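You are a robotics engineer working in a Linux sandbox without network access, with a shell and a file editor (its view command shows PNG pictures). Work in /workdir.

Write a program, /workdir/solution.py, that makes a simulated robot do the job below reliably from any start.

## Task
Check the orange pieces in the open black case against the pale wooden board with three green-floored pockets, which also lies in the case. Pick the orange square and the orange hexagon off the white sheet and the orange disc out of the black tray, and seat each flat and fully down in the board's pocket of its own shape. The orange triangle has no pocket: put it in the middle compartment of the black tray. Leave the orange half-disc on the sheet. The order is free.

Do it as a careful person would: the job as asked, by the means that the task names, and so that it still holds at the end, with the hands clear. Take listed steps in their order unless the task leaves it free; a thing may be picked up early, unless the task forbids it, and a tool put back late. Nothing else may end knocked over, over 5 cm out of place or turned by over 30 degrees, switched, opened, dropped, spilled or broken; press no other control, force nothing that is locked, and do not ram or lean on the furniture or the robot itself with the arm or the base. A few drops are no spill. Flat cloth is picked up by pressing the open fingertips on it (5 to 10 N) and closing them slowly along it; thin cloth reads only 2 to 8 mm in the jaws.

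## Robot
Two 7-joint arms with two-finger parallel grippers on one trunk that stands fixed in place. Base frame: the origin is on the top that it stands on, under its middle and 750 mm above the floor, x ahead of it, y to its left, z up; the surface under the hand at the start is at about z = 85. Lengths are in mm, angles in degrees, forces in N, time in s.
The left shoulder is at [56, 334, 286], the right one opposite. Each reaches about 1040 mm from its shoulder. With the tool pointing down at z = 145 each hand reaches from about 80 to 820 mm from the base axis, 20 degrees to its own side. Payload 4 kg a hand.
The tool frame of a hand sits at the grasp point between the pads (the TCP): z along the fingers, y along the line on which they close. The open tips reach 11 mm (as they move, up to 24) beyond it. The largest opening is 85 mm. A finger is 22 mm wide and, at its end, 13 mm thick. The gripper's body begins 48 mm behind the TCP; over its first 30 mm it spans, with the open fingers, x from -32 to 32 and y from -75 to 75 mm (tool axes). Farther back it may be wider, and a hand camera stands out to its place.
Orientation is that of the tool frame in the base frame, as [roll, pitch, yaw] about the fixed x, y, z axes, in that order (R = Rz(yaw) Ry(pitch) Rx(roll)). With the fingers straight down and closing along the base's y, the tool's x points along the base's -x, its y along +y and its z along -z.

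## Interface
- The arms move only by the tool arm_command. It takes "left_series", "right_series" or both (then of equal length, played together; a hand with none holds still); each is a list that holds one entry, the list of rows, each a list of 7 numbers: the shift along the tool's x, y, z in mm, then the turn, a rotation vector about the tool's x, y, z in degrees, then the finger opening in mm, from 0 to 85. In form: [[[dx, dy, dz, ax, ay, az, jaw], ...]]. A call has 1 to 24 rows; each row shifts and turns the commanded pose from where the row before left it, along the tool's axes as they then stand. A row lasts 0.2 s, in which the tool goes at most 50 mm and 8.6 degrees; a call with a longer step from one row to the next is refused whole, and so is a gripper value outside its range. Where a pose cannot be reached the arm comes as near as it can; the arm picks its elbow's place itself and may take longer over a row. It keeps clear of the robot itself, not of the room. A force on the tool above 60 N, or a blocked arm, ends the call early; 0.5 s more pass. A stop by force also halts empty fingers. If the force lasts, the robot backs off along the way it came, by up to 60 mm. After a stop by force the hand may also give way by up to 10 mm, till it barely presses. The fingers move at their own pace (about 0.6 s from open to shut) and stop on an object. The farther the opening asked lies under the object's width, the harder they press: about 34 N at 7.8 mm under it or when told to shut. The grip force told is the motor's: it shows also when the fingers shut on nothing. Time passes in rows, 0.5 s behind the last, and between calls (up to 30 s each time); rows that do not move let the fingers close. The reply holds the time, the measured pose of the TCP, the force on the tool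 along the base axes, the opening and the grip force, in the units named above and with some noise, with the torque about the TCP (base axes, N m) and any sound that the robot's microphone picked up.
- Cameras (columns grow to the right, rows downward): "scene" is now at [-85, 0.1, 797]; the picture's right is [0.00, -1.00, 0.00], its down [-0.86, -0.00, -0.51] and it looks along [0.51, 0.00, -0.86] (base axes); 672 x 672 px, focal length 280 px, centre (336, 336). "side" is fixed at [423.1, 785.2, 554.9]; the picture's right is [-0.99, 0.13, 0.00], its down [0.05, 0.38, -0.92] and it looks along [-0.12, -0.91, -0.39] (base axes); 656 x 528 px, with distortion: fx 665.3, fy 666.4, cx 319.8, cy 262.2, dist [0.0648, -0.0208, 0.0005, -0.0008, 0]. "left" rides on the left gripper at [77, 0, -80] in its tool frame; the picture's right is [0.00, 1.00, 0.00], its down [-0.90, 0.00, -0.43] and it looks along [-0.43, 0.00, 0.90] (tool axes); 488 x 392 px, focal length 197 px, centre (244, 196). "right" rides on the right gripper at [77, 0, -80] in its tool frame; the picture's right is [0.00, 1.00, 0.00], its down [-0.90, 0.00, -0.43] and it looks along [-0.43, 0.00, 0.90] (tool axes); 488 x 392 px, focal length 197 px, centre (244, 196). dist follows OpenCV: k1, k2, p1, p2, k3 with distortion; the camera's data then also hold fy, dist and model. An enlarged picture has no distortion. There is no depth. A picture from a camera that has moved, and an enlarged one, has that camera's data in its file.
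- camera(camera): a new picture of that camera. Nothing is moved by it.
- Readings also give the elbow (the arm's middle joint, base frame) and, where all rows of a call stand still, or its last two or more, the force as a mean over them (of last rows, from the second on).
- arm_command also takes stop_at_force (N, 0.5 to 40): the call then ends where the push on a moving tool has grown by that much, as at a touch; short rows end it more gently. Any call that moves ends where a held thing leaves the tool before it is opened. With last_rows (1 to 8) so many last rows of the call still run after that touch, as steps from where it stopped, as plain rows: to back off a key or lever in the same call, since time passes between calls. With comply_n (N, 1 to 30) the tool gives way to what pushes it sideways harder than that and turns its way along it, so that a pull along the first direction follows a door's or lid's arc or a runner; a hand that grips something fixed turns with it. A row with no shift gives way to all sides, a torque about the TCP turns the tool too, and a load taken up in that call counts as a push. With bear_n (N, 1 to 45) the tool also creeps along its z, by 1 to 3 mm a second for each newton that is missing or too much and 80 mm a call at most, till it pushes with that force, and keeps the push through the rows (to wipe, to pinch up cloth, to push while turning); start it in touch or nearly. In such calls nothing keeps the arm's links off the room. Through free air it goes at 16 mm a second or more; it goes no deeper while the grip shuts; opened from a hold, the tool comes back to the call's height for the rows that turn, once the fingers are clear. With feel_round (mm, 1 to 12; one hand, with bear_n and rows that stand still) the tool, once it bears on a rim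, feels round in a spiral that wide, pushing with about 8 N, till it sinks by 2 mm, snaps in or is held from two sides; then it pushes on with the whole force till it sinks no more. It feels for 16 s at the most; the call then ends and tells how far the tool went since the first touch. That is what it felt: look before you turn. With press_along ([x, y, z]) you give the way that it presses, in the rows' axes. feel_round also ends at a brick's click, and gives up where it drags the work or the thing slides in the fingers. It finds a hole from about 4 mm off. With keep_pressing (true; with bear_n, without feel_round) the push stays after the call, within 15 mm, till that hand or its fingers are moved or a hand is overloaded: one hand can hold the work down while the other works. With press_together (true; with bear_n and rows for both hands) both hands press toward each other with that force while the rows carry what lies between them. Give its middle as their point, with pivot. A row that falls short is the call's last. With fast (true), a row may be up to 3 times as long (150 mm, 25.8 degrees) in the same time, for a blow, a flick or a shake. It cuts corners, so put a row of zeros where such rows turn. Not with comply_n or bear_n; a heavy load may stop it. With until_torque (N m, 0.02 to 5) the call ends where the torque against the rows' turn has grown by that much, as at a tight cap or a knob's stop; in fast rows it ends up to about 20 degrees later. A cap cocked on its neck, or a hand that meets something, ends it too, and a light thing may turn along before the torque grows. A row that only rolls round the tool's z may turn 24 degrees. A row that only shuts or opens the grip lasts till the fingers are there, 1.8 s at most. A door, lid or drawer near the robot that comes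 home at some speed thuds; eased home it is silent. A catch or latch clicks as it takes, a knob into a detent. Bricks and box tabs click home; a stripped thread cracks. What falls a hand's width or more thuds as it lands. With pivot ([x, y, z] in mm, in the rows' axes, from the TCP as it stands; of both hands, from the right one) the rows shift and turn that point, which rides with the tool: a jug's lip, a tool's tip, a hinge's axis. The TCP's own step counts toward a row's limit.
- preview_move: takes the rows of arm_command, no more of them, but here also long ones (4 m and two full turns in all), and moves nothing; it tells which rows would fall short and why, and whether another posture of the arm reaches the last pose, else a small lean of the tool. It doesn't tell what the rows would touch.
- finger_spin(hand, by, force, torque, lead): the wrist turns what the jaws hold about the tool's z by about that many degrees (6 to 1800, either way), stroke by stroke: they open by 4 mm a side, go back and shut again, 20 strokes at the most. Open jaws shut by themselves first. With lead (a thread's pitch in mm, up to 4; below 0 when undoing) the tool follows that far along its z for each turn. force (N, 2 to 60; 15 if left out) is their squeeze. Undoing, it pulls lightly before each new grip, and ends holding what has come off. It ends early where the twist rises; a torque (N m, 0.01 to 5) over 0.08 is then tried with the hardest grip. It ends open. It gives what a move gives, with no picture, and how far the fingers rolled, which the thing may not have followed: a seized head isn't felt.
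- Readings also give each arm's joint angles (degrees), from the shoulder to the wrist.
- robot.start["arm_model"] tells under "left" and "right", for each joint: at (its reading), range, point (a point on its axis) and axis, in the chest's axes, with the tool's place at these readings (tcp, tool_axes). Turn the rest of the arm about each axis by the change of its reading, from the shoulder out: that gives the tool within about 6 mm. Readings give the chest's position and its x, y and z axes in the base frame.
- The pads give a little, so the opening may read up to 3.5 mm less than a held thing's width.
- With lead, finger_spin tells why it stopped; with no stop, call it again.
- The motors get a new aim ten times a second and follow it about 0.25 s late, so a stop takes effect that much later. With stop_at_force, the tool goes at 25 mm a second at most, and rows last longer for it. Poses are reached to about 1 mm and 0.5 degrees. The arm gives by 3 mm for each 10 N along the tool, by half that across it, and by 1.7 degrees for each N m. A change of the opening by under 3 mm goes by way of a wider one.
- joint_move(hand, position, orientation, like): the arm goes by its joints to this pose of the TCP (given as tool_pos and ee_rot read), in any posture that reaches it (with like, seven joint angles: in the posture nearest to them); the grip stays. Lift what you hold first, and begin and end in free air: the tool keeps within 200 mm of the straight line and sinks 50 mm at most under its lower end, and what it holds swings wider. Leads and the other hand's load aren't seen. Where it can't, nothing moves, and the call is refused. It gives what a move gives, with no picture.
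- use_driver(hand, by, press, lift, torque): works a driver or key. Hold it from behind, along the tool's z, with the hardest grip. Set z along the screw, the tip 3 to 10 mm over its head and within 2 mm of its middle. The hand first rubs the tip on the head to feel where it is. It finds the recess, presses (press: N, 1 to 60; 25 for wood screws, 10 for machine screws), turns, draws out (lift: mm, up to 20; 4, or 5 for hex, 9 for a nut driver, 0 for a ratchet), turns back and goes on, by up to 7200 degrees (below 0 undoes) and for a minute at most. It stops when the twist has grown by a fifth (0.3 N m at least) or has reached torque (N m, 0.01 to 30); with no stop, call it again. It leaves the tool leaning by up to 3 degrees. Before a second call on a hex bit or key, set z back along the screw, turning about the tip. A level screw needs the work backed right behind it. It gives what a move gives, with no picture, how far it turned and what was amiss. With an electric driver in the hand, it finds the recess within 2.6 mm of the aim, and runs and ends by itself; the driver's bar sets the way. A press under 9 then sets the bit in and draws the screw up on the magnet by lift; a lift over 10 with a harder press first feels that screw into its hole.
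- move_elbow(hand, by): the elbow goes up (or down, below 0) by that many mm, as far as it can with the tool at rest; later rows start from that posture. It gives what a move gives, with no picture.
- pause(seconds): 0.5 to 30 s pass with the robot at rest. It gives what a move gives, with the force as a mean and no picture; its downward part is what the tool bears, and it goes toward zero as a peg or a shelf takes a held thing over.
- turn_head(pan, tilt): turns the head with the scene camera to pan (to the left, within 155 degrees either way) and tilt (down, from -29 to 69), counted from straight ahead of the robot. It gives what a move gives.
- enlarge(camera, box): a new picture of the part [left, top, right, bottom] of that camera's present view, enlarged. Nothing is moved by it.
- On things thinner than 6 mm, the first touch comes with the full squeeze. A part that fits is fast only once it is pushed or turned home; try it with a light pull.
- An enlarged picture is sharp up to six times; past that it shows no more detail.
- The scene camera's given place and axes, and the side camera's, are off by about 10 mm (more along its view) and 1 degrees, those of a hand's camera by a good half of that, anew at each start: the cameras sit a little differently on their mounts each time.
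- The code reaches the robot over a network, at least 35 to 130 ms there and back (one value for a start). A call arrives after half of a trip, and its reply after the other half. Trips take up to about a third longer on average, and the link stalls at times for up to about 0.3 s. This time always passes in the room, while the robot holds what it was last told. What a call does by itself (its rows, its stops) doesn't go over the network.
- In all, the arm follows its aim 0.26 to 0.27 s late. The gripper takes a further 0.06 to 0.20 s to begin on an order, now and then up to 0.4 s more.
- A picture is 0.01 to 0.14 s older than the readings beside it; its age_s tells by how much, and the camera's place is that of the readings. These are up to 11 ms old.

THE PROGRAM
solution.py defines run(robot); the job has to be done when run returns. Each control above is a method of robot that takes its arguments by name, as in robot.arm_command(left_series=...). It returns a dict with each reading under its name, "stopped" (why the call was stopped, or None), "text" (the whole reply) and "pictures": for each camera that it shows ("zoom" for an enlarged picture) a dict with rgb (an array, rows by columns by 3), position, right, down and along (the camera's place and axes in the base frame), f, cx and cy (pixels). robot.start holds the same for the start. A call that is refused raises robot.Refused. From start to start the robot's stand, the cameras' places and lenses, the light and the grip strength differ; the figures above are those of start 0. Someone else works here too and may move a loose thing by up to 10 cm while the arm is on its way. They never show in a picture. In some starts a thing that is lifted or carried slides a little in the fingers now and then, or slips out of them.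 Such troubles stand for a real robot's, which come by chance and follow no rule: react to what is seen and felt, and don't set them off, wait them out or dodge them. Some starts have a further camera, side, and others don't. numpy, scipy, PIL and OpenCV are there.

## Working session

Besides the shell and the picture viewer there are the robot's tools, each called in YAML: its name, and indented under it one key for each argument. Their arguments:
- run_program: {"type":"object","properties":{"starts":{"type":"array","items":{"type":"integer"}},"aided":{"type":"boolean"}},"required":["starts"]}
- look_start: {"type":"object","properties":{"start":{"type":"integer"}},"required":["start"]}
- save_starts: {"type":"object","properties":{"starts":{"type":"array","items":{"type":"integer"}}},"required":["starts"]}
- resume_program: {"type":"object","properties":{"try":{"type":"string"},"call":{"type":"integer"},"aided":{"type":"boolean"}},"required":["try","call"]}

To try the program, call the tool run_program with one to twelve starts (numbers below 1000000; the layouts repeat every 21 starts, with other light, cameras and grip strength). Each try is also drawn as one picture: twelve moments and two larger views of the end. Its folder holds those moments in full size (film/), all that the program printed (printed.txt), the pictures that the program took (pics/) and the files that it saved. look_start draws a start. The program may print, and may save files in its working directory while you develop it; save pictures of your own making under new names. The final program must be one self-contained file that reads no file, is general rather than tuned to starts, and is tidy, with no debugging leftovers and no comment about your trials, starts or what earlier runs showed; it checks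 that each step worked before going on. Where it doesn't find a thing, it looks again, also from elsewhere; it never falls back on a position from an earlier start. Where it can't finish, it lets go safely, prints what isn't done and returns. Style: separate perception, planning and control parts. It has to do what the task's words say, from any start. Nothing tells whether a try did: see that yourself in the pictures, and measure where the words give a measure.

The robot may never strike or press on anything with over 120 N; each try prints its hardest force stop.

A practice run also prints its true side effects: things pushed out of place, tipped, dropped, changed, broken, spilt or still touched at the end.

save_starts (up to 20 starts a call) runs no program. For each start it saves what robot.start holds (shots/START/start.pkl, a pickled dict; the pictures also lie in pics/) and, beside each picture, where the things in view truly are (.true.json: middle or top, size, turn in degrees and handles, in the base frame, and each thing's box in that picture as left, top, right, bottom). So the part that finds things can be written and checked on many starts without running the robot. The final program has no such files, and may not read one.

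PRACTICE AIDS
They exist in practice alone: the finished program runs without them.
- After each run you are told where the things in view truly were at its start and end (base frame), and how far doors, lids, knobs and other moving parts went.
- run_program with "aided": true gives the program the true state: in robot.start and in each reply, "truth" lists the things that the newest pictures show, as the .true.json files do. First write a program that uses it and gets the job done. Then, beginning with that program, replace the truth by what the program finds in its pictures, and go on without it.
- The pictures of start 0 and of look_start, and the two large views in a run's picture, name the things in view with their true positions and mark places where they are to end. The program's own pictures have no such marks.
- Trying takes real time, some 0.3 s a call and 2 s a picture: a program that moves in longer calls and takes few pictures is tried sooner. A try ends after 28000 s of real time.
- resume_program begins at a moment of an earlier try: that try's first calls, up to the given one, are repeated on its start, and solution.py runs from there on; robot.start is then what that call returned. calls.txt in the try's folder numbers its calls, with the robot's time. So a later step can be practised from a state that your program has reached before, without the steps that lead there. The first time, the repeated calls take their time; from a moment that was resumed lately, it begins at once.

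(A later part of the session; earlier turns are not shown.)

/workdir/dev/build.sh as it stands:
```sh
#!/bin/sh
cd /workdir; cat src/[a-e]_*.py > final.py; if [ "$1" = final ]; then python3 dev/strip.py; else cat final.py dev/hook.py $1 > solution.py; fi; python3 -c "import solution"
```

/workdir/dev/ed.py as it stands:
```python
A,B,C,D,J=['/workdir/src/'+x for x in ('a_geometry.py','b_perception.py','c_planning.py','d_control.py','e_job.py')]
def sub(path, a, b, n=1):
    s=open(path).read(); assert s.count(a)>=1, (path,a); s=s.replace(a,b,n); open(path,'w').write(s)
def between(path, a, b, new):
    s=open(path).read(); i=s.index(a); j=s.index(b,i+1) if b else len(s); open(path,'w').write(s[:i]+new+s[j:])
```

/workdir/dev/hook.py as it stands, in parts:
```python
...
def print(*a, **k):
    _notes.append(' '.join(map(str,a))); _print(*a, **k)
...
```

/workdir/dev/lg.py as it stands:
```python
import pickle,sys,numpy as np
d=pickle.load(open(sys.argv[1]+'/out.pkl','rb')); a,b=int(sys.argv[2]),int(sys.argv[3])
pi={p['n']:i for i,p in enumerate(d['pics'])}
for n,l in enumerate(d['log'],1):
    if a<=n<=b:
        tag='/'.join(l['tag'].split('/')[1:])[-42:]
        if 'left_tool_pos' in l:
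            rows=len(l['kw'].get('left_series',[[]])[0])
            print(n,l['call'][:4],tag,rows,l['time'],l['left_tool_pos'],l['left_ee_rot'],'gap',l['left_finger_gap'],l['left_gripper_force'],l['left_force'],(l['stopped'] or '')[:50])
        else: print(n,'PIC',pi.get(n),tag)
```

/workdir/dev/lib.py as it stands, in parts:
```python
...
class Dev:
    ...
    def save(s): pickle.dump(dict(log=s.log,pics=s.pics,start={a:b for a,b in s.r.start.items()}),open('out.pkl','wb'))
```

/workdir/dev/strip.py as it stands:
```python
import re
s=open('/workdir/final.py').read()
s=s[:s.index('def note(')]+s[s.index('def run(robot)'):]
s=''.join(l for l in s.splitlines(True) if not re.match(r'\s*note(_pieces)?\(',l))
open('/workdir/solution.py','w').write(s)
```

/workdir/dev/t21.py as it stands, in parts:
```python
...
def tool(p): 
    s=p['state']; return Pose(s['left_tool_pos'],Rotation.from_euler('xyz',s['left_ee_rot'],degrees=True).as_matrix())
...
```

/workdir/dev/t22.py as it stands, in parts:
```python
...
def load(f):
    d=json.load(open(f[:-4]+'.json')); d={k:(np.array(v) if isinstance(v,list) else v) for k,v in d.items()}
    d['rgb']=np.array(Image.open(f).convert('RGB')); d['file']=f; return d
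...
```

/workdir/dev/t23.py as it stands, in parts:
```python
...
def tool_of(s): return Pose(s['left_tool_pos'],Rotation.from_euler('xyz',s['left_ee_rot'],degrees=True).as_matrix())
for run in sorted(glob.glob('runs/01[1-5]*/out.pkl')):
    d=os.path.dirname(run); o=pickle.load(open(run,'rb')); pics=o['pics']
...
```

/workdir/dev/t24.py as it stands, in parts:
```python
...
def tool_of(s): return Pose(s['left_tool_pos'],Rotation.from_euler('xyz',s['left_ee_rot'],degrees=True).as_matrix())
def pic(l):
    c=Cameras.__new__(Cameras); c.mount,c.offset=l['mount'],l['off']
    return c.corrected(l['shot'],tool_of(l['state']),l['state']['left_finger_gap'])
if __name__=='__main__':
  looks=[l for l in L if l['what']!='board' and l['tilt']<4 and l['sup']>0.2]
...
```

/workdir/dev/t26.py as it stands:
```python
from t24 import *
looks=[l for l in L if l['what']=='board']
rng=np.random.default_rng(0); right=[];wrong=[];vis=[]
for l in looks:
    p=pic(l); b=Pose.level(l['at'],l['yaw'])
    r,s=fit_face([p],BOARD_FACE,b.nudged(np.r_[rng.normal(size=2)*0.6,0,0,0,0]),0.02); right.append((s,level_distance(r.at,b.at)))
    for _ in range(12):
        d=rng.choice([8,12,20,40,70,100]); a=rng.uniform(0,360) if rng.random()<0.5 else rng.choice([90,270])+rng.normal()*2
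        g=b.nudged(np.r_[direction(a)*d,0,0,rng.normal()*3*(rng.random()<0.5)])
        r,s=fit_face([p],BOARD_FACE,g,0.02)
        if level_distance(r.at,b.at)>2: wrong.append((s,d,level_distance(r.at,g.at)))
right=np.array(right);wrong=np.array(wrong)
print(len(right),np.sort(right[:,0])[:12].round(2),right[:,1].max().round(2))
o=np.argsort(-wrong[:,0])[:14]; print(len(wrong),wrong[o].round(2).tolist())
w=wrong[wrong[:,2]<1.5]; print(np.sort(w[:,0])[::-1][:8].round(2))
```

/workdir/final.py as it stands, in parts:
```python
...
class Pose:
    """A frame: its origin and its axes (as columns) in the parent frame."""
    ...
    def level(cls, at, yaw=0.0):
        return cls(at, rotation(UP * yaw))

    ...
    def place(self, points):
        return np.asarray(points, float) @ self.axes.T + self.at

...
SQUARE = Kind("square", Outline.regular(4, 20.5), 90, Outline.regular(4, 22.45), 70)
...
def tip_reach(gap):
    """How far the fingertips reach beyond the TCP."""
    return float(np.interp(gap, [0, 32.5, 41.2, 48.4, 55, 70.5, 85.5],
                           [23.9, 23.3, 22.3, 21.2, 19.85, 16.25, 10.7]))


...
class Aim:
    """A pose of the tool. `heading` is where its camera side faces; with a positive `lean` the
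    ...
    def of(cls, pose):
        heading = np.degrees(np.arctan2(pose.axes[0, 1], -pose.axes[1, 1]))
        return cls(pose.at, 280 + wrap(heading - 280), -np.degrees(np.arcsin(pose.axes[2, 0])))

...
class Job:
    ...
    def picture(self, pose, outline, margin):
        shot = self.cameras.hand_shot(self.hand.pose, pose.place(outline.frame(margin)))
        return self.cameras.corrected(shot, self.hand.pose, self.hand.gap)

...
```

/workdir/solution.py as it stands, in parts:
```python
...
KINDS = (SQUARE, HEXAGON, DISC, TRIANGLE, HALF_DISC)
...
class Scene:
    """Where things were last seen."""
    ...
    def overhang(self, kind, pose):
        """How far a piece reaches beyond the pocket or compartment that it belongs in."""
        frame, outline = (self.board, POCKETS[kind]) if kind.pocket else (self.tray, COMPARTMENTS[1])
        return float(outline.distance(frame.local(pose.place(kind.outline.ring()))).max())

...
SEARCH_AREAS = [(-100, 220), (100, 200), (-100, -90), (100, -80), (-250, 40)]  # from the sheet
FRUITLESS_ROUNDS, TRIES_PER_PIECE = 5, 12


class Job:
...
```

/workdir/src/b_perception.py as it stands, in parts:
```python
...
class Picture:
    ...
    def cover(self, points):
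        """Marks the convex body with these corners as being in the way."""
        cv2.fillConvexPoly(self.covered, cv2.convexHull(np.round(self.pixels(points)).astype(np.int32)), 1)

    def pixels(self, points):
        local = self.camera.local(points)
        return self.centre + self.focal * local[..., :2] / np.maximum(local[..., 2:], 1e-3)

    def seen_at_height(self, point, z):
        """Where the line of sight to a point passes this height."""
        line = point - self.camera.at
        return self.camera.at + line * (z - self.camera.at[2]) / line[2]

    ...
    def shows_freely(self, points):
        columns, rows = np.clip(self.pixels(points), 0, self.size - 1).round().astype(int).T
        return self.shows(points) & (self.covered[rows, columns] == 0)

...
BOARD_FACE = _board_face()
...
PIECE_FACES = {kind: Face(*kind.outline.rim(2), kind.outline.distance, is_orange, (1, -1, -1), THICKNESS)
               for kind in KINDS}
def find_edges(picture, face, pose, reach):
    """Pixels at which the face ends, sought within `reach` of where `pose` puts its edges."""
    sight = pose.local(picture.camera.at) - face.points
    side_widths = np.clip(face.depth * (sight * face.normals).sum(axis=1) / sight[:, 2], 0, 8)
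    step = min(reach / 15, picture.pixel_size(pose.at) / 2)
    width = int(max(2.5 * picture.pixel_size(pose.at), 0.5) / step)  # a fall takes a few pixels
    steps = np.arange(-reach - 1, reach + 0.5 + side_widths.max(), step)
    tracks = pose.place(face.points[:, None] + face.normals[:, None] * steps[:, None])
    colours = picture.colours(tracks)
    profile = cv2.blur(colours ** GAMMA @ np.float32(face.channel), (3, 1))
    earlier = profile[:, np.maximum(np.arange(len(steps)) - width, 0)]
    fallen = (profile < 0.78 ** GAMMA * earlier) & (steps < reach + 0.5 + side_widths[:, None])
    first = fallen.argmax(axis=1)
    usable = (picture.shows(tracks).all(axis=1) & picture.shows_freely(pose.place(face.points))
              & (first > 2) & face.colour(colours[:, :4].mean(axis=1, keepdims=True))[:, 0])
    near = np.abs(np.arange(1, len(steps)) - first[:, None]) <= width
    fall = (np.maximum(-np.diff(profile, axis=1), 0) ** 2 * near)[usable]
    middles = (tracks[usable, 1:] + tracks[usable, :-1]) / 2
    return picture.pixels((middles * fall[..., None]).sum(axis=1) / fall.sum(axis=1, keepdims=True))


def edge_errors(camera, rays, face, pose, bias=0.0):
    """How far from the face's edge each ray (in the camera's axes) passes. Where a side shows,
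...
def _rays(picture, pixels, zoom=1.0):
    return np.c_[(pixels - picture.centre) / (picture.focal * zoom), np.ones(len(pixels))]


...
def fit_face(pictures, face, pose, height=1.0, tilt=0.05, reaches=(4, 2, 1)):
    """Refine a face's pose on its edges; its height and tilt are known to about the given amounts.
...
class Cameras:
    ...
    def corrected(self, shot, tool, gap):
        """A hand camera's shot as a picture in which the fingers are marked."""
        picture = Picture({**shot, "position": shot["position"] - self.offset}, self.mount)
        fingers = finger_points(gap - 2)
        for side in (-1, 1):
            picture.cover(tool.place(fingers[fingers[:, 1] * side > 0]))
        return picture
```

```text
truly, at the end (base frame, mm): triangle piece middle [570.0, -3.0, 92.0], turned -57.0 degrees; sorting tray middle compartment top [568.0, 2.0, 88.0], turned -90.0 degrees; square piece middle [229.0, 90.0, 94.0], turned 180.0 degrees; shape board square pocket top [229.0, 90.0, 91.0], turned -90.0 degrees; disc piece middle [228.0, 20.0, 94.0], turned -32.0 degrees; shape board disc pocket top [229.0, 20.0, 91.0], turned -90.0 degrees; hexagon piece middle [228.0, -50.0, 94.0], turned -90.0 degrees; shape board hexagon pocket top [229.0, -50.0, 91.0], turned -90.0 degrees; barrel plug middle [374.0, 272.0, 91.0], turned -93.0 degrees; ribbon cable middle [428.0, 280.0, 92.0], turned to 0.0 degrees (shut -70.0, open 70.0); black supply lead middle [390.0, 326.0, 111.0]; dimmer knob middle [439.0, -177.0, 377.0], turned to 180.0 degrees (shut 0.0, open 270.0); red supply lead middle [385.0, 327.0, 109.0]; ribbon cable middle [421.0, 336.0, 119.0], turned to 0.0 degrees (shut -70.0, open 70.0); ribbon cable middle [436.0, 326.0, 107.0], turned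 to -0.0 degrees (shut -70.0, open 70.0); light dimmer middle [422.0, -173.0, 377.0], turned to 0.0 degrees (shut 0.0, open 50.0)
truly, parts that move: dimmer knob turns from 0 (shut) to 270 (open) degrees: 180 at the start, 180 to 180 on the way, 180 at the end; light dimmer turns from 0 (shut) to 50 (open) degrees: 0 at the start, 0 to 0 on the way, 0 at the end; focus ring turns from -60 (shut) to 60 (open) degrees: 0 at the start, 0 to 0 on the way, 0 at the end; black thumb screw turns from 0 (shut) to 180 (open) degrees: -0 at the start, -0 to -0 on the way, -0 at the end; ribbon cable turns from -70 (shut) to 70 (open) degrees: 0 at the start, 0 to 0 on the way, 0 at the end; ribbon cable turns from -70 (shut) to 70 (open) degrees: 0 at the start, 0 to 0 on the way, 0 at the end; ribbon cable turns from -70 (shut) to 70 (open) degrees: -0 at the start, -0 to -0 on the way, -0 at the end; carrying handle turns from 0 (shut) to 90 (open) degrees: -0 at the start, -0 to -0 on the way, -0 at the end
Looking again: the left arm was stopped: stopped in row 5 (left hand): the held thing left the tool; the commanded pose is now the measured one.
Done: all four pieces are in place, and the half-disc is on the sheet.
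cpu 45 time 293.6 calls 185 pics 48

start 42: the program ran to its end; ended at 262 s after 159 calls; force stops 0; side effects: none; picture: runs/017_start42/film.png
truly, at the start (base frame, mm): triangle piece middle [510.0, 55.0, 91.0], turned -90.0 degrees; sorting tray middle compartment top [618.0, 2.0, 88.0], turned -90.0 degrees; square piece middle [431.0, 25.0, 91.0], turned -123.0 degrees; shape board square pocket top [279.0, 90.0, 91.0], turned -90.0 degrees; disc piece middle [621.0, 69.0, 92.0], turned -90.0 degrees; shape board disc pocket top [279.0, 20.0, 91.0], turned -90.0 degrees; hexagon piece middle [399.0, -60.0, 91.0], turned -90.0 degrees; shape board hexagon pocket top [279.0, -50.0, 91.0], turned -90.0 degrees; light dimmer middle [472.0, -173.0, 377.0], turned to 0.0 degrees (shut 0.0, open 50.0); dimmer knob middle [489.0, -177.0, 377.0], turned to 180.0 degrees (shut 0.0, open 270.0); focus ring middle [450.0, 0.0, 526.0], turned to 0.0 degrees (shut -60.0, open 60.0); black supply lead middle [440.0, 326.0, 111.0]; red supply lead middle [435.0, 327.0, 109.0]; ribbon cable middle [471.0, 336.0, 119.0], turned to 0.0 degrees (shut -70.0, open 70.0); barrel plug middle [424.0, 272.0, 91.0], turned -93.0 degrees; ribbon cable middle [478.0, 280.0, 92.0], turned to 0.0 degrees (shut -70.0, open 70.0)
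truly, at the end (base frame, mm): triangle piece middle [616.0, -3.0, 92.0], turned -87.0 degrees; sorting tray middle compartment top [618.0, 2.0, 88.0], turned -90.0 degrees; square piece middle [279.0, 90.0, 94.0], turned 180.0 degrees; shape board square pocket top [279.0, 90.0, 91.0], turned -90.0 degrees; disc piece middle [279.0, 20.0, 94.0], turned -31.0 degrees; shape board disc pocket top [279.0, 20.0, 91.0], turned -90.0 degrees; hexagon piece middle [279.0, -50.0, 94.0], turned -91.0 degrees; shape board hexagon pocket top [279.0, -50.0, 91.0], turned -90.0 degrees; barrel plug middle [424.0, 272.0, 91.0], turned -93.0 degrees; ribbon cable middle [478.0, 280.0, 92.0], turned to 0.0 degrees (shut -70.0, open 70.0); black supply lead middle [440.0, 326.0, 111.0]; red supply lead middle [435.0, 327.0, 109.0]; ribbon cable middle [471.0, 336.0, 119.0], turned to 0.0 degrees (shut -70.0, open 70.0); ribbon cable middle [486.0, 326.0, 107.0], turned to -0.0 degrees (shut -70.0, open 70.0); ribbon cable middle [500.0, 371.0, 121.0], turned to 0.0 degrees (shut -70.0, open 70.0); light dimmer middle [472.0, -173.0, 377.0], turned to 0.0 degrees (shut 0.0, open 50.0)
truly, parts that move: light dimmer turns from 0 (shut) to 50 (open) degrees: 0 at the start, 0 to 0 on the way, 0 at the end; dimmer knob turns from 0 (shut) to 270 (open) degrees: 180 at the start, 180 to 180 on the way, 180 at the end; focus ring turns from -60 (shut) to 60 (open) degrees: 0 at the start, 0 to 0 on the way, 0 at the end; ribbon cable turns from -70 (shut) to 70 (open) degrees: 0 at the start, 0 to 0 on the way, 0 at the end; ribbon cable turns from -70 (shut) to 70 (open) degrees: 0 at the start, 0 to 0 on the way, 0 at the end; ribbon cable turns from -70 (shut) to 70 (open) degrees: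 -0 at the start, -0 to -0 on the way, -0 at the end; ribbon cable turns from -70 (shut) to 70 (open) degrees: 0 at the start, 0 to 0 on the way, 0 at the end; carrying handle turns from 0 (shut) to 90 (open) degrees: -0 at the start, -0 to -0 on the way, -0 at the end
Done: all four pieces are in place, and the half-disc is on the sheet.
cpu 38 time 262.4 calls 159 pics 43

start 43: the program ran to its end; ended at 280 s after 166 calls; force stops 0; side effects: none; picture: runs/017_start43/film.png
truly, at the start (base frame, mm): triangle piece middle [460.0, 105.0, 91.0], turned -90.0 degrees; sorting tray middle compartment top [568.0, 52.0, 88.0], turned -90.0 degrees; square piece middle [381.0, 75.0, 91.0], turned -123.0 degrees; shape board square pocket top [229.0, 140.0, 91.0], turned -90.0 degrees; disc piece middle [571.0, 119.0, 92.0], turned -90.0 degrees; shape board disc pocket top [229.0, 70.0, 91.0], turned -90.0 degrees; hexagon piece middle [349.0, -10.0, 91.0], turned -90.0 degrees; shape board hexagon pocket top [229.0, 0.0, 91.0], turned -90.0 degrees; dimmer knob middle [439.0, -127.0, 377.0], turned to 180.0 degrees (shut 0.0, open 270.0); light dimmer middle [422.0, -123.0, 377.0], turned to 0.0 degrees (shut 0.0, open 50.0); focus ring middle [400.0, 50.0, 526.0], turned to 0.0 degrees (shut -60.0, open 60.0); black thumb screw middle [378.0, -99.0, 104.0], turned to -0.0 degrees (shut 0.0, open 180.0); black sorting tray middle [568.0, 52.0, 101.0], turned -90.0 degrees; semicircle piece middle [437.0, 26.0, 91.0], turned 37.0 degrees; white sheet middle [400.0, 50.0, 87.0], turned -90.0 degrees; case monitor middle [708.0, 126.0, 318.0], turned to -0.0 degrees (shut 0.0, open 24.0)
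truly, at the end (base frame, mm): triangle piece middle [566.0, 46.0, 92.0], turned -89.0 degrees; sorting tray middle compartment top [568.0, 52.0, 88.0], turned -90.0 degrees; square piece middle [229.0, 140.0, 94.0], turned 180.0 degrees; shape board square pocket top [229.0, 140.0, 91.0], turned -90.0 degrees; disc piece middle [230.0, 70.0, 94.0], turned -33.0 degrees; shape board disc pocket top [229.0, 70.0, 91.0], turned -90.0 degrees; hexagon piece middle [229.0, 1.0, 94.0], turned -90.0 degrees; shape board hexagon pocket top [229.0, 0.0, 91.0], turned -90.0 degrees; barrel plug middle [374.0, 322.0, 91.0], turned -93.0 degrees; ribbon cable middle [428.0, 330.0, 92.0], turned to 0.0 degrees (shut -70.0, open 70.0); black supply lead middle [390.0, 376.0, 111.0]; red supply lead middle [385.0, 377.0, 109.0]; ribbon cable middle [421.0, 386.0, 119.0], turned to 0.0 degrees (shut -70.0, open 70.0); ribbon cable middle [436.0, 376.0, 107.0], turned to -0.0 degrees (shut -70.0, open 70.0); dimmer knob middle [439.0, -127.0, 377.0], turned to 180.0 degrees (shut 0.0, open 270.0); light dimmer middle [422.0, -123.0, 377.0], turned to 0.0 degrees (shut 0.0, open 50.0)
truly, parts that move: dimmer knob turns from 0 (shut) to 270 (open) degrees: 180 at the start, 180 to 180 on the way, 180 at the end; light dimmer turns from 0 (shut) to 50 (open) degrees: 0 at the start, 0 to 0 on the way, 0 at the end; focus ring turns from -60 (shut) to 60 (open) degrees: 0 at the start, 0 to 0 on the way, 0 at the end; black thumb screw turns from 0 (shut) to 180 (open) degrees: -0 at the start, -0 to -0 on the way, -0 at the end; case monitor turns from 0 (shut) to 24 (open) degrees: -0 at the start, -0 to -0 on the way, -0 at the end; ribbon cable turns from -70 (shut) to 70 (open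) degrees: 0 at the start, 0 to 0 on the way, 0 at the end; ribbon cable turns from -70 (shut) to 70 (open) degrees: 0 at the start, 0 to 0 on the way, 0 at the end; ribbon cable turns from -70 (shut) to 70 (open) degrees: -0 at the start, -0 to -0 on the way, -0 at the end
Done: all four pieces are in place, and the half-disc is on the sheet.
cpu 35 time 279.8 calls 166 pics 43
```

```bash
cd /workdir && grep -n -v "False$\|True$" runs/017_start33/notes.txt | sed -n 6,32p | cut -c1-130; echo; grep -n -v "False$\|True$" runs/017_start35/notes.txt | sed -n 6,26p | cut -c1-130; echo; grep -B3 -A1 "Looking" runs/017_start38/notes.txt | cut -c1-130
```

```text
11: 49/15  inspected [430.4  25.1  90.5] 2 ['square']
13: 53/17  inspected [509.5  60.1  92. ] 2 ['triangle']
15: 53/17  GRASP square 237.07 -20 0 10 0.0
16: 57/18     look square [430.9  25.3  92.8] 57.09 0.0 1.0
17: 57/18     floor 87.85 88.19 [-0.4  0.2  1.3]
18: 57/18     gap 41.1 41.0 [0.5, 0.3, 0.5] [-0.4  0.4  0.2]
19: 63/19     look square [430.4  24.8 102.2] 57.03 0.16 1.0
20: 66/20     look square [277.8  89.4 108.6] 0.33 0.31 1.0
21: 67/21  board [278.5  20.5  94.5] 0.05 0.8
22: 71/22     look square [278.7  90.5  99.1] -0.15 0.18 1.0
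23: 71/22     down True [-0.7 -0.   0.5] -1.61
24: 74/23     look square [278.8  90.4  95.9] -0.1 0.02 1.0
25: 74/23  GRASP hexagon 330.02 -20 0 10 0.0
26: 82/24     look hexagon [399.3 -60.2  92.8] -0.17 0.02 1.0
27: 82/24     floor 87.83 88.16 [-0.7 -0.1  1.1]
28: 82/24     gap 38.1 38.0 [0.8, -0.7, 0.7] [-0.2 -0.4 -0.1]
29: 88/25     look hexagon [399.2 -60.1 104.6] 0.44 1.81 1.0
30: 90/26     look hexagon [278.6 -48.9 108.1] 0.29 2.03 1.0
31: 91/27  board [278.3  19.7  94.5] 0.03 0.43
32:Looking again: the hexagon is not in the hand.
33:101/29  board [276.9  15.7  94.5] -0.06 0.78
34:105/30  sheet [449.1  -0.1  87.9] 0.29 1.0
35:108/31  tray [617.4   1.6 116.8] 0.56
41:112/33  inspected [509.5  59.6  92.8] 2 ['triangle']
43:112/33  GRASP triangle 240.21 -10 0 10 0.0
44:115/34     look triangle [509.5  59.9  92.8] 90.12 0.01 1.0
45:115/34     floor 87.83 87.84 [0.5 0.2 1. ]

12: 52/17  inspected [349.5 -59.9  92.6] 2 ['hexagon']
14: 52/17  GRASP square 237.0 -20 0 10 0.0
15: 55/18     look square [380.9  25.1  92.9] 57.0 0.01 1.0
16: 55/18     floor 87.93 88.17 [-0.4  0.5  1.4]
17: 55/18     gap 41.0 41.0 [0.5, -0.5, -0.1] [-0.3 -0.  -0.4]
18: 62/19     look square [381.7  24.9 104.6] 57.08 0.52 1.0
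19:Looking again: the left arm was stopped: stopped in row 21 (left hand): the held thing left the tool; the commanded pose is now
20: 74/21  board [229.4  24.3  94.5] 0.05 0.9
21: 78/22  sheet [399.2  -0.1  88. ] 0.15 1.0
22: 81/23  tray [567.4   1.2 116.8] 0.48
28: 81/23  GRASP hexagon 329.73 -20 0 10 0.0
29: 86/24     look hexagon [349.4 -60.3  92.8] -0.44 0.0 1.0
30: 86/24     floor 87.85 87.82 [ 0.7 -0.3  1.3]
31: 86/24     gap 37.7 38.0 [0.3, 0.1, 0.7] [ 0.5 -0.3 -0.1]
32: 92/25     look hexagon [349.3 -60.5 105.3] 0.01 0.56 1.0
33: 94/26     look hexagon [229.3 -46.1 106.8] -0.49 1.36 1.0
34: 95/27  board [229.5  23.9  94.5] 0.0 0.54
35:101/28     look hexagon [229.4 -46.1  98.3] -0.87 2.39 0.97
36:101/28     down True [-0.2 -0.2  1.3] -1.58
37:104/29     look hexagon [229.3 -45.6  95.7] 0.28 0.03 1.0
38:104/29  GRASP triangle 239.88 -10 0 10 0.0

 80/21     look hexagon [348.6 -59.4 104.9] 0.65 1.12 1.0
 82/22     look hexagon [230.6 -49.9 107. ] -0.56 1.01 0.97
 83/23  board [228.9  19.7  94.9] -0.08 0.23
Looking again: the board is not where it was.
 95/25  board [228.7  20.1  94.9] -0.1 0.88
```

```bash
cd /workdir && python3 dev/lg.py runs/017_start33 90 97 | cut -c1-220; echo; python3 dev/lg.py runs/017_start35 62 68 | cut -c1-220; python3 - <<'E'
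import pickle,numpy as np
from PIL import Image
ims=[]
for r,ids in (('runs/017_start33',(26,27,28,29)),('runs/017_start35',(19,20,21)),('runs/017_start38',(23,))):
    o=pickle.load(open(r+'/out.pkl','rb'))
    for i in ids: ims.append(np.array(Image.fromarray(o['pics'][i]['rgb']).resize((366,294))))
Image.fromarray(np.vstack([np.hstack(ims[:4]),np.hstack(ims[4:])])).save('m1.png')
E
```

```text
90 PIC 26 d/move/put/bring_over/look_at_load/look_at
91 PIC 27 work_a_round/move/put
92 arm_ work_a_round/move/put/settle/follow 4 150.4 [277.4, -49.5, 124.5] [179.9, -19.6, -30.6] gap 38.1 30.0 [1.1, 0.7, -0.3] 
93 arm_ work_a_round/move/put/touch_down/shift 9 152.2 [277.9, -50.6, 121.9] [179.7, -19.8, -30.6] gap 27.3 0.1 [0.5, 1.4, 4.2] stopped in row 6 (left hand): the force on the too
94 arm_ recover/grip 1 153.4 [277.8, -50.7, 121.7] [179.7, -19.7, -30.6] gap 35.4 0.0 [0.4, 0.2, 0.3] 
95 arm_ recover/rise/follow 5 155.0 [277.4, -50.2, 133.9] [-179.6, -19.9, -30.9] gap 35.4 0.0 [-0.6, 0.0, 0.0] 
96 arm_ urvey/pictures_of/try_travel/travel/follow 15 158.6 [278.3, 87.0, 208.2] [180.0, -20.0, -90.1] gap 35.4 0.0 [0.2, -0.5, -0.1] 
97 arm_ work_a_round/survey/pictures_of/grip 1 160.0 [279.2, 87.0, 208.2] [179.9, -20.0, -90.1] gap 85.2 0.1 [-0.1, 0.1, 0.5] 

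62 PIC 19 ork_a_round/move/pick/look_at_load/look_at
63 arm_ _a_round/move/put/bring_over/travel/follow 21 111.8 [229.7, 90.9, 127.0] [179.9, -19.7, -179.8] gap 33.6 0.1 [-0.4, -0.4, -0.6] stopped in row 21 (left hand): the held thing left
64 arm_ recover/grip 1 112.8 [229.7, 90.9, 127.0] [179.9, -19.7, -179.8] gap 41.8 0.0 [-0.1, 1.0, -0.5] 
65 arm_ recover/rise/follow 5 114.4 [229.8, 91.2, 134.4] [179.9, -19.7, -179.8] gap 41.8 0.0 [0.0, 0.7, 0.4] 
66 move _travel/travel/swing_elbow_out/raise_elbow 0 115.8 [229.9, 91.3, 134.4] [179.9, -19.7, -179.8] gap 41.8 0.1 [-0.4, -0.3, -0.5] 
67 arm_ urvey/pictures_of/try_travel/travel/follow 12 118.8 [228.8, 89.5, 171.4] [-179.6, -20.0, -134.8] gap 41.8 0.0 [0.5, -0.1, 0.0] 
68 move _travel/travel/swing_elbow_out/raise_elbow 0 120.0 [228.7, 89.2, 171.4] [-179.7, -20.0, -134.9] gap 41.8 0.2 [-0.1, -0.2, -0.3] 
```

View /workdir/m1.png

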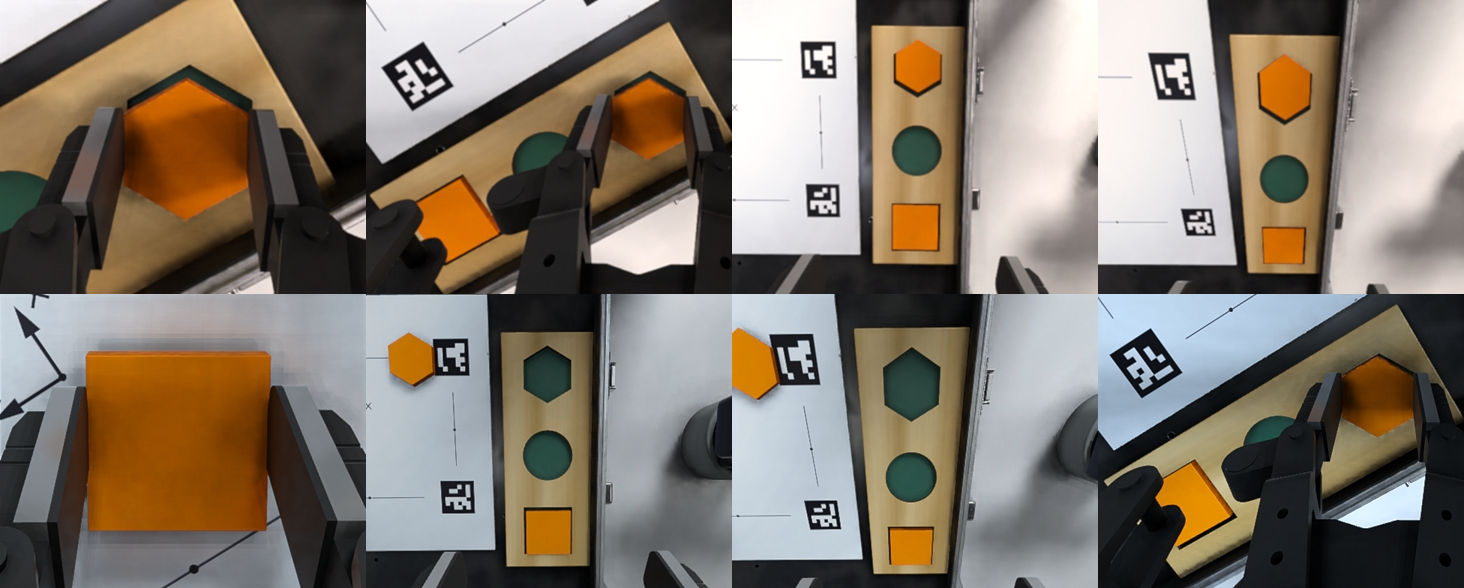

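```bash
cd /workdir && sed -i "s#runs/01\[1-5\]\*#runs/01[1-7]*#" dev/t23.py && sh dev/build.sh final && python3 dev/t23.py | tail -c 300 && cat > dev/t27.py <<'E'
from t24 import *
looks=sorted([l for l in L if l['what']=='board'],key=lambda l:l['sup'])
print([ (l['sup'],round(Aim.of(tool_of(l['state'])).heading)) for l in looks[:24]])
ims=[]
for l in looks[:4]:
    p=pic(l); b=Pose.level(l['at'],l['yaw']); im=cv2.resize(l['shot']['rgb'],None,fx=1.5,fy=1.5)
    for q in p.pixels(b.place(BOARD_FACE.points)): cv2.circle(im,tuple(int(v) for v in (q+.5)*1.5),1,(0,0,255),-1)
    e=find_edges(p,BOARD_FACE,b,1); er=edge_errors(p.camera,S._rays(p,e),BOARD_FACE,b)
    for q,x in zip(e,er): cv2.circle(im,tuple(int(v) for v in (q+.5)*1.5),3,(0,255,0) if abs(x)<.45 else (255,0,0),1)
    ims.append(im[:420])
cv2.imwrite('/workdir/m1.png',np.vstack([np.hstack(ims[:2]),np.hstack(ims[2:])])[...,::-1])
E
cd dev && python3 t27.py
```

```text
art36 23; runs/017_start37 23; runs/017_start38 27; runs/017_start39 28; runs/017_start40 26; runs/017_start41 24; runs/017_start42 23; runs/017_start43 23; 890
{'name': 'triangle piece', 'centre': [460.0, 105.0, 91.0], 'size': [32.0, 37.0, 5.0], 'yaw': -90.0, 'tilt': 0, 'foot_top_z': [88.0, 93.0]}
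[(0.23, 329), (0.32, 330), (0.34, 330), (0.35, 329), (0.37, 330), (0.4, 329), (0.42, 331), (0.42, 330), (0.43, 329), (0.43, 330), (0.43, 329), (0.43, 329), (0.46, 330), (0.48, 330), (0.49, 329), (0.49, 331), (0.49, 330), (0.51, 330), (0.51, 330), (0.51, 210), (0.51, 330), (0.51, 330), (0.51, 331), (0.52, 330)]
```

View /workdir/m1.png

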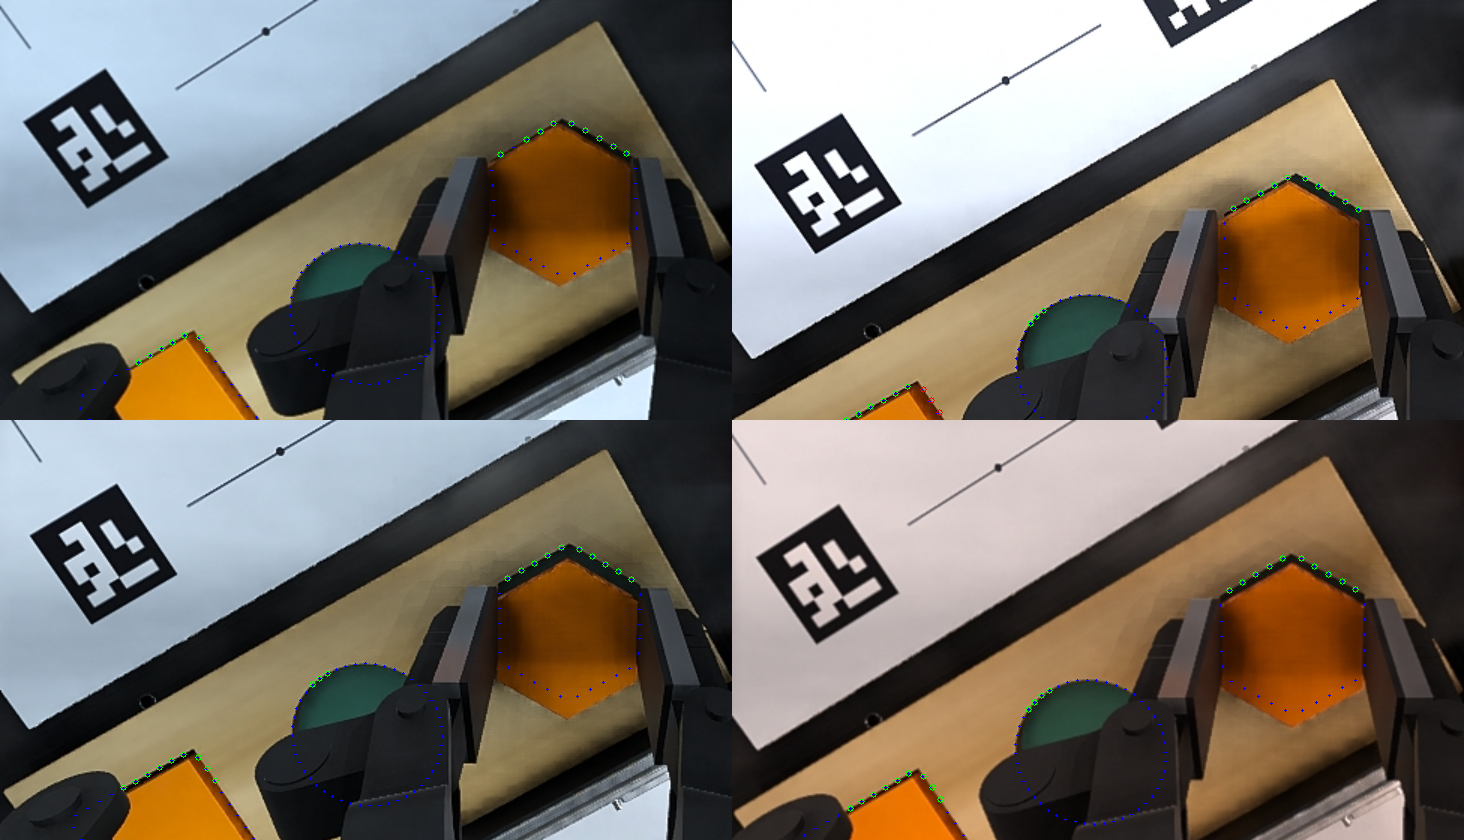

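```bash
cd /workdir && python3 - <<'E'
import sys; sys.path.insert(0,'dev')
from ed import *
sub(B,"""        for side in (-1, 1):
            picture.cover(tool.place(fingers[fingers[:, 1] * side > 0]))
""","""        behind_tips = tip_reach(gap - 2) - fingers[:, 2]
        for side, part in itertools.product((-1, 1), (behind_tips < 30, behind_tips > 28)):
            picture.cover(tool.place(fingers[part & (fingers[:, 1] * side > 0)]))
""")
E
sh dev/build.sh final && cd dev && python3 t26.py && python3 - <<'E'
from t24 import *
looks=sorted([l for l in L if l['what']=='board'],key=lambda l:l['sup'])
ims=[]
for l in looks[:2]:
    p=pic(l); im=l['shot']['rgb'].copy(); im[p.covered>0,0]=160; ims.append(im)
cv2.imwrite('/workdir/m1.png',np.hstack(ims)[...,::-1])
E
```

```text
102 [0.31 0.43 0.43 0.43 0.45 0.45 0.46 0.46 0.48 0.49 0.49 0.51] 0.17
873 [[0.31, 70.0, 0.45], [0.31, 70.0, 1.08], [0.3, 70.0, 1.39], [0.29, 70.0, 8.37], [0.29, 70.0, 5.53], [0.29, 70.0, 2.85], [0.28, 70.0, 1.54], [0.27, 70.0, 4.02], [0.27, 70.0, 3.53], [0.26, 70.0, 2.1], [0.26, 70.0, 0.7], [0.26, 70.0, 2.05], [0.25, 70.0, 3.78], [0.24, 70.0, 0.95]]
[0.31 0.31 0.3  0.26 0.24 0.24 0.23 0.22]
```

View /workdir/m1.png

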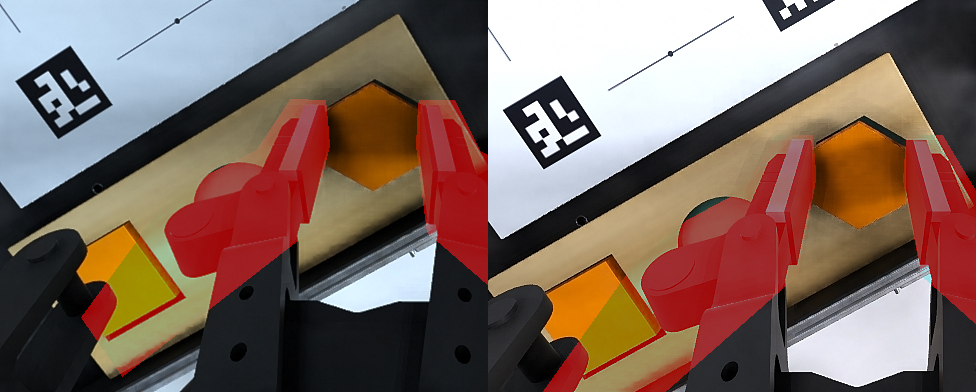

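```bash
cd /workdir && python3 - <<'E'
import sys; sys.path.insert(0,'dev')
from ed import *
between(B,"        behind_tips = tip_reach","        return picture","""        fingers = fingers[fingers[:, 2] > tip_reach(gap) - 35]
        for side in (-1, 1):
            picture.cover(tool.place(fingers[fingers[:, 1] * side > 0]))
""")
sub(B,"a picture in which the fingers are marked","a picture in which the fingers' ends are marked")
E
grep -n -A10 "def corrected" src/b_perception.py; sh dev/build.sh final && cd dev && python3 t26.py && sed -i 's/for ch in \[.*\]:/for ch in [(1,-1,-1)]:/' t24.py && python3 t24.py
```

```text
438:    def corrected(self, shot, tool, gap):
439-        """A hand camera's shot as a picture in which the fingers' ends are marked."""
440-        picture = Picture({**shot, "position": shot["position"] - self.offset}, self.mount)
441-        fingers = finger_points(gap - 2)
442-        fingers = fingers[fingers[:, 2] > tip_reach(gap) - 35]
443-        for side in (-1, 1):
444-            picture.cover(tool.place(fingers[fingers[:, 1] * side > 0]))
445-        return picture
102 [0.43 0.43 0.45 0.45 0.46 0.46 0.46 0.47 0.48 0.49 0.5  0.5 ] 0.3
881 [[0.31, 70.0, 0.45], [0.29, 70.0, 8.37], [0.29, 70.0, 1.01], [0.28, 70.0, 1.54], [0.28, 70.0, 1.36], [0.28, 70.0, 3.5], [0.27, 70.0, 2.11], [0.27, 70.0, 3.97], [0.27, 70.0, 4.02], [0.26, 70.0, 5.53], [0.26, 70.0, 2.05], [0.26, 70.0, 0.73], [0.25, 70.0, 1.44], [0.24, 70.0, 0.28]]
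[0.31 0.29 0.28 0.26 0.25 0.24 0.24 0.24]
(1, -1, -1) 751 support pct [0.63 0.74 0.83 0.92 1.   1.  ] dev [0.1  0.61 2.61 5.04]
```

```bash
cd /workdir && grep -n "0\.3" src/e_job.py; for s in 39 40; do grep -v "False$\|True$\|  floor\|  gap\|sheet\|tray \[" runs/017_start$s/notes.txt | cut -c1-100 | awk '/Looking/{f=1} f' | grep -v "look .* [01]\.[0-9]* \(1\.0\|0\.9\)[0-9]*$" | head -24; echo; done; grep -c inspected runs/017_*/notes.txt | tr '\n' ' ' | sed 's#runs/017_start##g;s#/notes.txt##g'
```

```text
107:        if support < 0.3:
112:        if support >= 0.3:
114:        return support >= 0.3
305:                scene.pieces[kind] = self.look_at(kind, resting, 0.3, 0.2)
Looking again: the left arm was stopped: stopped in row 15 (left hand): the held thing left the tool
 73/19  board [228.4  19.7  94.6] 0.01 0.94
 80/21  GRASP square 193.63 0 0 10 0.0
 94/25  board [228.6  20.4  94.6] -0.01 0.81
 97/26     down True [-0.3  0.6  1.5] -1.15
100/27  GRASP hexagon 329.55 -20 0 10 0.0
116/31  board [228.4  19.5  94.6] -0.03 0.34
121/32     down True [ 0.2 -0.8  0.6] -0.71
124/33  GRASP triangle 239.9 -10 0 10 0.0
131/34     look triangle [459.2  59.6  93. ] 89.9 0.0 0.0
Looking again: the triangle is not where it was expected.
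139/36  board [228.5  19.7  94.6] 0.01 1.0
153/41  inspected [489.4  54.   92.9] 3 ['triangle']
153/41  GRASP triangle 180.19 -10 0 10 0.0
Looking again: the left arm was stopped: stopped in row 4 (left hand): the held thing left the tool;
173/45  board [228.6  19.7  94.6] -0.01 0.99
180/47  GRASP disc 270.2 0 2 7 22.37
196/51  board [228.5  20.1  94.6] -0.03 0.75
201/52     down True [0.2 0.3 2.3] -1.27
204/53  GRASP triangle 169.32 -10 0 10 0.0
228/57     down True [-0.9  0.4 -0.7] -14.03
238/60  board [228.5  19.7  94.6] 0.01 1.0
cpu 64 time 442.6 calls 246 pics 63

Looking again: the left arm was stopped: stopped in row 12 (left hand): the held thing left the tool
 70/19  board [228.6  20.1  94.4] -0.01 1.0
 84/23  inspected [358.6  34.   93.4] 2 ['square']
 88/25  inspected [348.7 -60.1  93.1] 2 ['hexagon']
 88/25  GRASP square 319.07 -15 0 10 0.0
107/29  board [228.8  20.1  94.4] -0.01 0.84
110/30     down True [ 1.1 -0.1  1.4] -0.88
113/31  GRASP hexagon 330.08 -20 0 10 0.0
130/35  board [228.7  19.8  94.4] 0.01 0.42
134/36     down True [0.  1.  1.7] -0.67
137/37  GRASP triangle 239.89 -10 0 10 0.0
154/41     down True [-1.2  0.2 -0.9] -14.46
157/42  GRASP disc 270.18 0 2 7 21.68
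160/43     look disc [571.   69.5  92.7] 2.46 0.02 0.88
176/46  board [228.7  20.   94.4] 0.02 0.58
180/47     down True [1.3 0.2 1.8] -0.06
187/48     down True [-0.4 -0.4  1.5] -1.09
197/51  board [228.7  20.1  94.4] 0.06 0.69
212/56  inspected [227.8  90.7  98.2] 3 ['square']
cpu 49 time 351.6 calls 214 pics 57

32:2 33:3 34:1 35:2 36:1 37:1 38:2 39:2 40:4 41:1 42:1 43:1 
```

```bash
cd /workdir && python3 - <<'E'
import sys; sys.path.insert(0,'dev')
from ed import *
s=open(J).read()
s=s.replace("if support < 0.3:","if support < BOARD_SUPPORT:").replace("if support >= 0.3:","if support >= BOARD_SUPPORT:").replace("return support >= 0.3","return support >= BOARD_SUPPORT")
s=s.replace("FRUITLESS_ROUNDS, TRIES_PER_PIECE = 5, 12\n","FRUITLESS_ROUNDS, TRIES_PER_PIECE = 5, 12\nBOARD_SUPPORT = 0.36  # low, as the hand can hide most of the pockets\n")
open(J,'w').write(s)
E
sh dev/build.sh final; cat > dev/t28.py <<'E'
import sys,glob,re
sys.path.insert(0,'/workdir')
from solution import *
K={k.name:k for k in KINDS}; rows=[]
for f in sorted(glob.glob('runs/01[2-9]*/notes.txt')+glob.glob('runs/02*/notes.txt')):
    sc=Scene(None)
    for l in open(f):
        b=re.match(r'\s*\d+/\d+\s+board \[([^\]]*)\] (\S+)',l)
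        g=re.match(r'\s*(\d+/\d+)\s+(square|disc|hexagon) \[([^\]]*)\] (\S+) (\S+) (\S+)',l)
        if b: sc.board=Pose.level(np.array(b[1].split(),float),float(b[2]))
        if g:
            k=K[g[2]]; p=Pose.level(np.array(g[3].split(),float),float(g[4])); o=sc.overhang(k,p)
            if o<2.5: rows.append((round(o,2),round(p.at[2]-5-sc.board.at[2]+3.7,1),float(g[5]),g[6],f[5:-10],g[1],g[2]))
print(len(rows))
for key in (0,1,2): print(*sorted(rows,key=lambda r:-r[key])[:5],sep='\n'); print()
E
python3 dev/t28.py | sed 's/np.float64//g'
```

```text
247
(0.2, (-0.0), 0.0, 'True', '017_start33', '108/31', 'hexagon')
(0.18, (-0.1), 0.0, 'True', '017_start33', '165/48', 'hexagon')
(0.16, (0.1), 0.0, 'True', '017_start40', '204/53', 'hexagon')
(0.13, (-0.0), 0.01, 'True', '013_start7', '699/178', 'square')
(0.13, (0.0), 0.0, 'True', '014_start3', '583/126', 'disc')

(-1.6, (5.0), 1.39, 'False', '013_start7', '707/181', 'disc')
(-0.96, (4.8), 1.89, 'False', '013_start7', '772/199', 'disc')
(-0.66, (4.6), 1.52, 'False', '013_start7', '780/202', 'disc')
(-0.49, (4.6), 0.8, 'False', '013_start7', '1230/323', 'disc')
(-1.58, (4.3), 2.16, 'False', '013_start7', '699/178', 'disc')

(-0.38, (2.4), 4.84, 'False', '017_start38', '188/50', 'square')
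(-1.06, (2.5), 4.76, 'False', '017_start40', '204/53', 'square')
(-0.88, (3.9), 2.36, 'False', '013_start7', '1220/320', 'disc')
(-1.58, (4.3), 2.16, 'False', '013_start7', '699/178', 'disc')
(-0.96, (4.8), 1.89, 'False', '013_start7', '772/199', 'disc')
```

```bash
cd /workdir && cat > dev/t29.py <<'E'
from t24 import *
import re
def run_pics(run,ids):
    l=[x for x in L if x['run']==run][0]; o=pickle.load(open('/workdir/'+run+'/out.pkl','rb'))
    return [pic(dict(mount=l['mount'],off=l['off'],shot=o['pics'][i],state=o['pics'][i]['state'])) for i in ids],[o['pics'][i]['rgb'] for i in ids]
if __name__=='__main__':
  ims=[]
  for run,ids,at in (('runs/017_start38',range(47,51),(229.8,90.2,96)),('runs/017_start40',range(50,54),(228,90.8,95.7))):
    P,R=run_pics(run,ids)
    for ch in ((1,0,-1),(1,-1,-1)):
        face=PIECE_FACES[SQUARE]; face.channel=ch; g=Pose.level(at,0)
        good=[p for p in P if p.shows_freely(g.place(face.points)).mean()>0.9 and fit_face([p],face,g,2,3)[1]>0.55]
        free,s=fit_face(good,face,g,5,8,(4,3,2,1)); rest=good[0].seen_at_height(free.at,at[2]); flat,s2=fit_face(good,face,Pose.level(rest,free.yaw),0.15)
        print(run,ch,len(good),'free',free.at.round(1),round(free.tilt,1),round(s,2),'flat',flat.at.round(1),round(s2,2))
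    for p,r in list(zip(P,R))[:2]:
        c=p.pixels(flat.at).astype(int); x0,y0=max(c[0]-50,0),min(max(c[1]-50,0),292); im=cv2.resize(r[y0:y0+100,x0:x0+100],None,fx=3.7,fy=3.7,interpolation=cv2.INTER_CUBIC)
        e=find_edges(p,face,flat,1); er=edge_errors(p.camera,S._rays(p,e),face,flat)
        for q,x in zip(e,er): cv2.circle(im,tuple(int(v) for v in (q-[x0,y0]+.5)*3.7),2,(0,255,0) if abs(x)<.45 else (0,0,255),-1)
        ims.append(im)
  cv2.imwrite('/workdir/m1.png',np.hstack(ims)[...,::-1])
E
cd dev && python3 t29.py
```

```text
runs/017_start38 (1, 0, -1) 2 free [230.1  90.3  96.1] 0.9 0.99 flat [230.1  90.4  96. ] 0.99
runs/017_start38 (1, -1, -1) 2 free [230.4  90.5  95.4] 2.1 0.99 flat [230.4  90.5  96. ] 0.92
runs/017_start40 (1, 0, -1) 2 free [227.9  90.6  95.6] 0.2 1.0 flat [227.9  90.5  95.7] 1.0
runs/017_start40 (1, -1, -1) 2 free [227.8  90.8  95.1] 2.1 1.0 flat [227.8  90.8  95.7] 0.92
```

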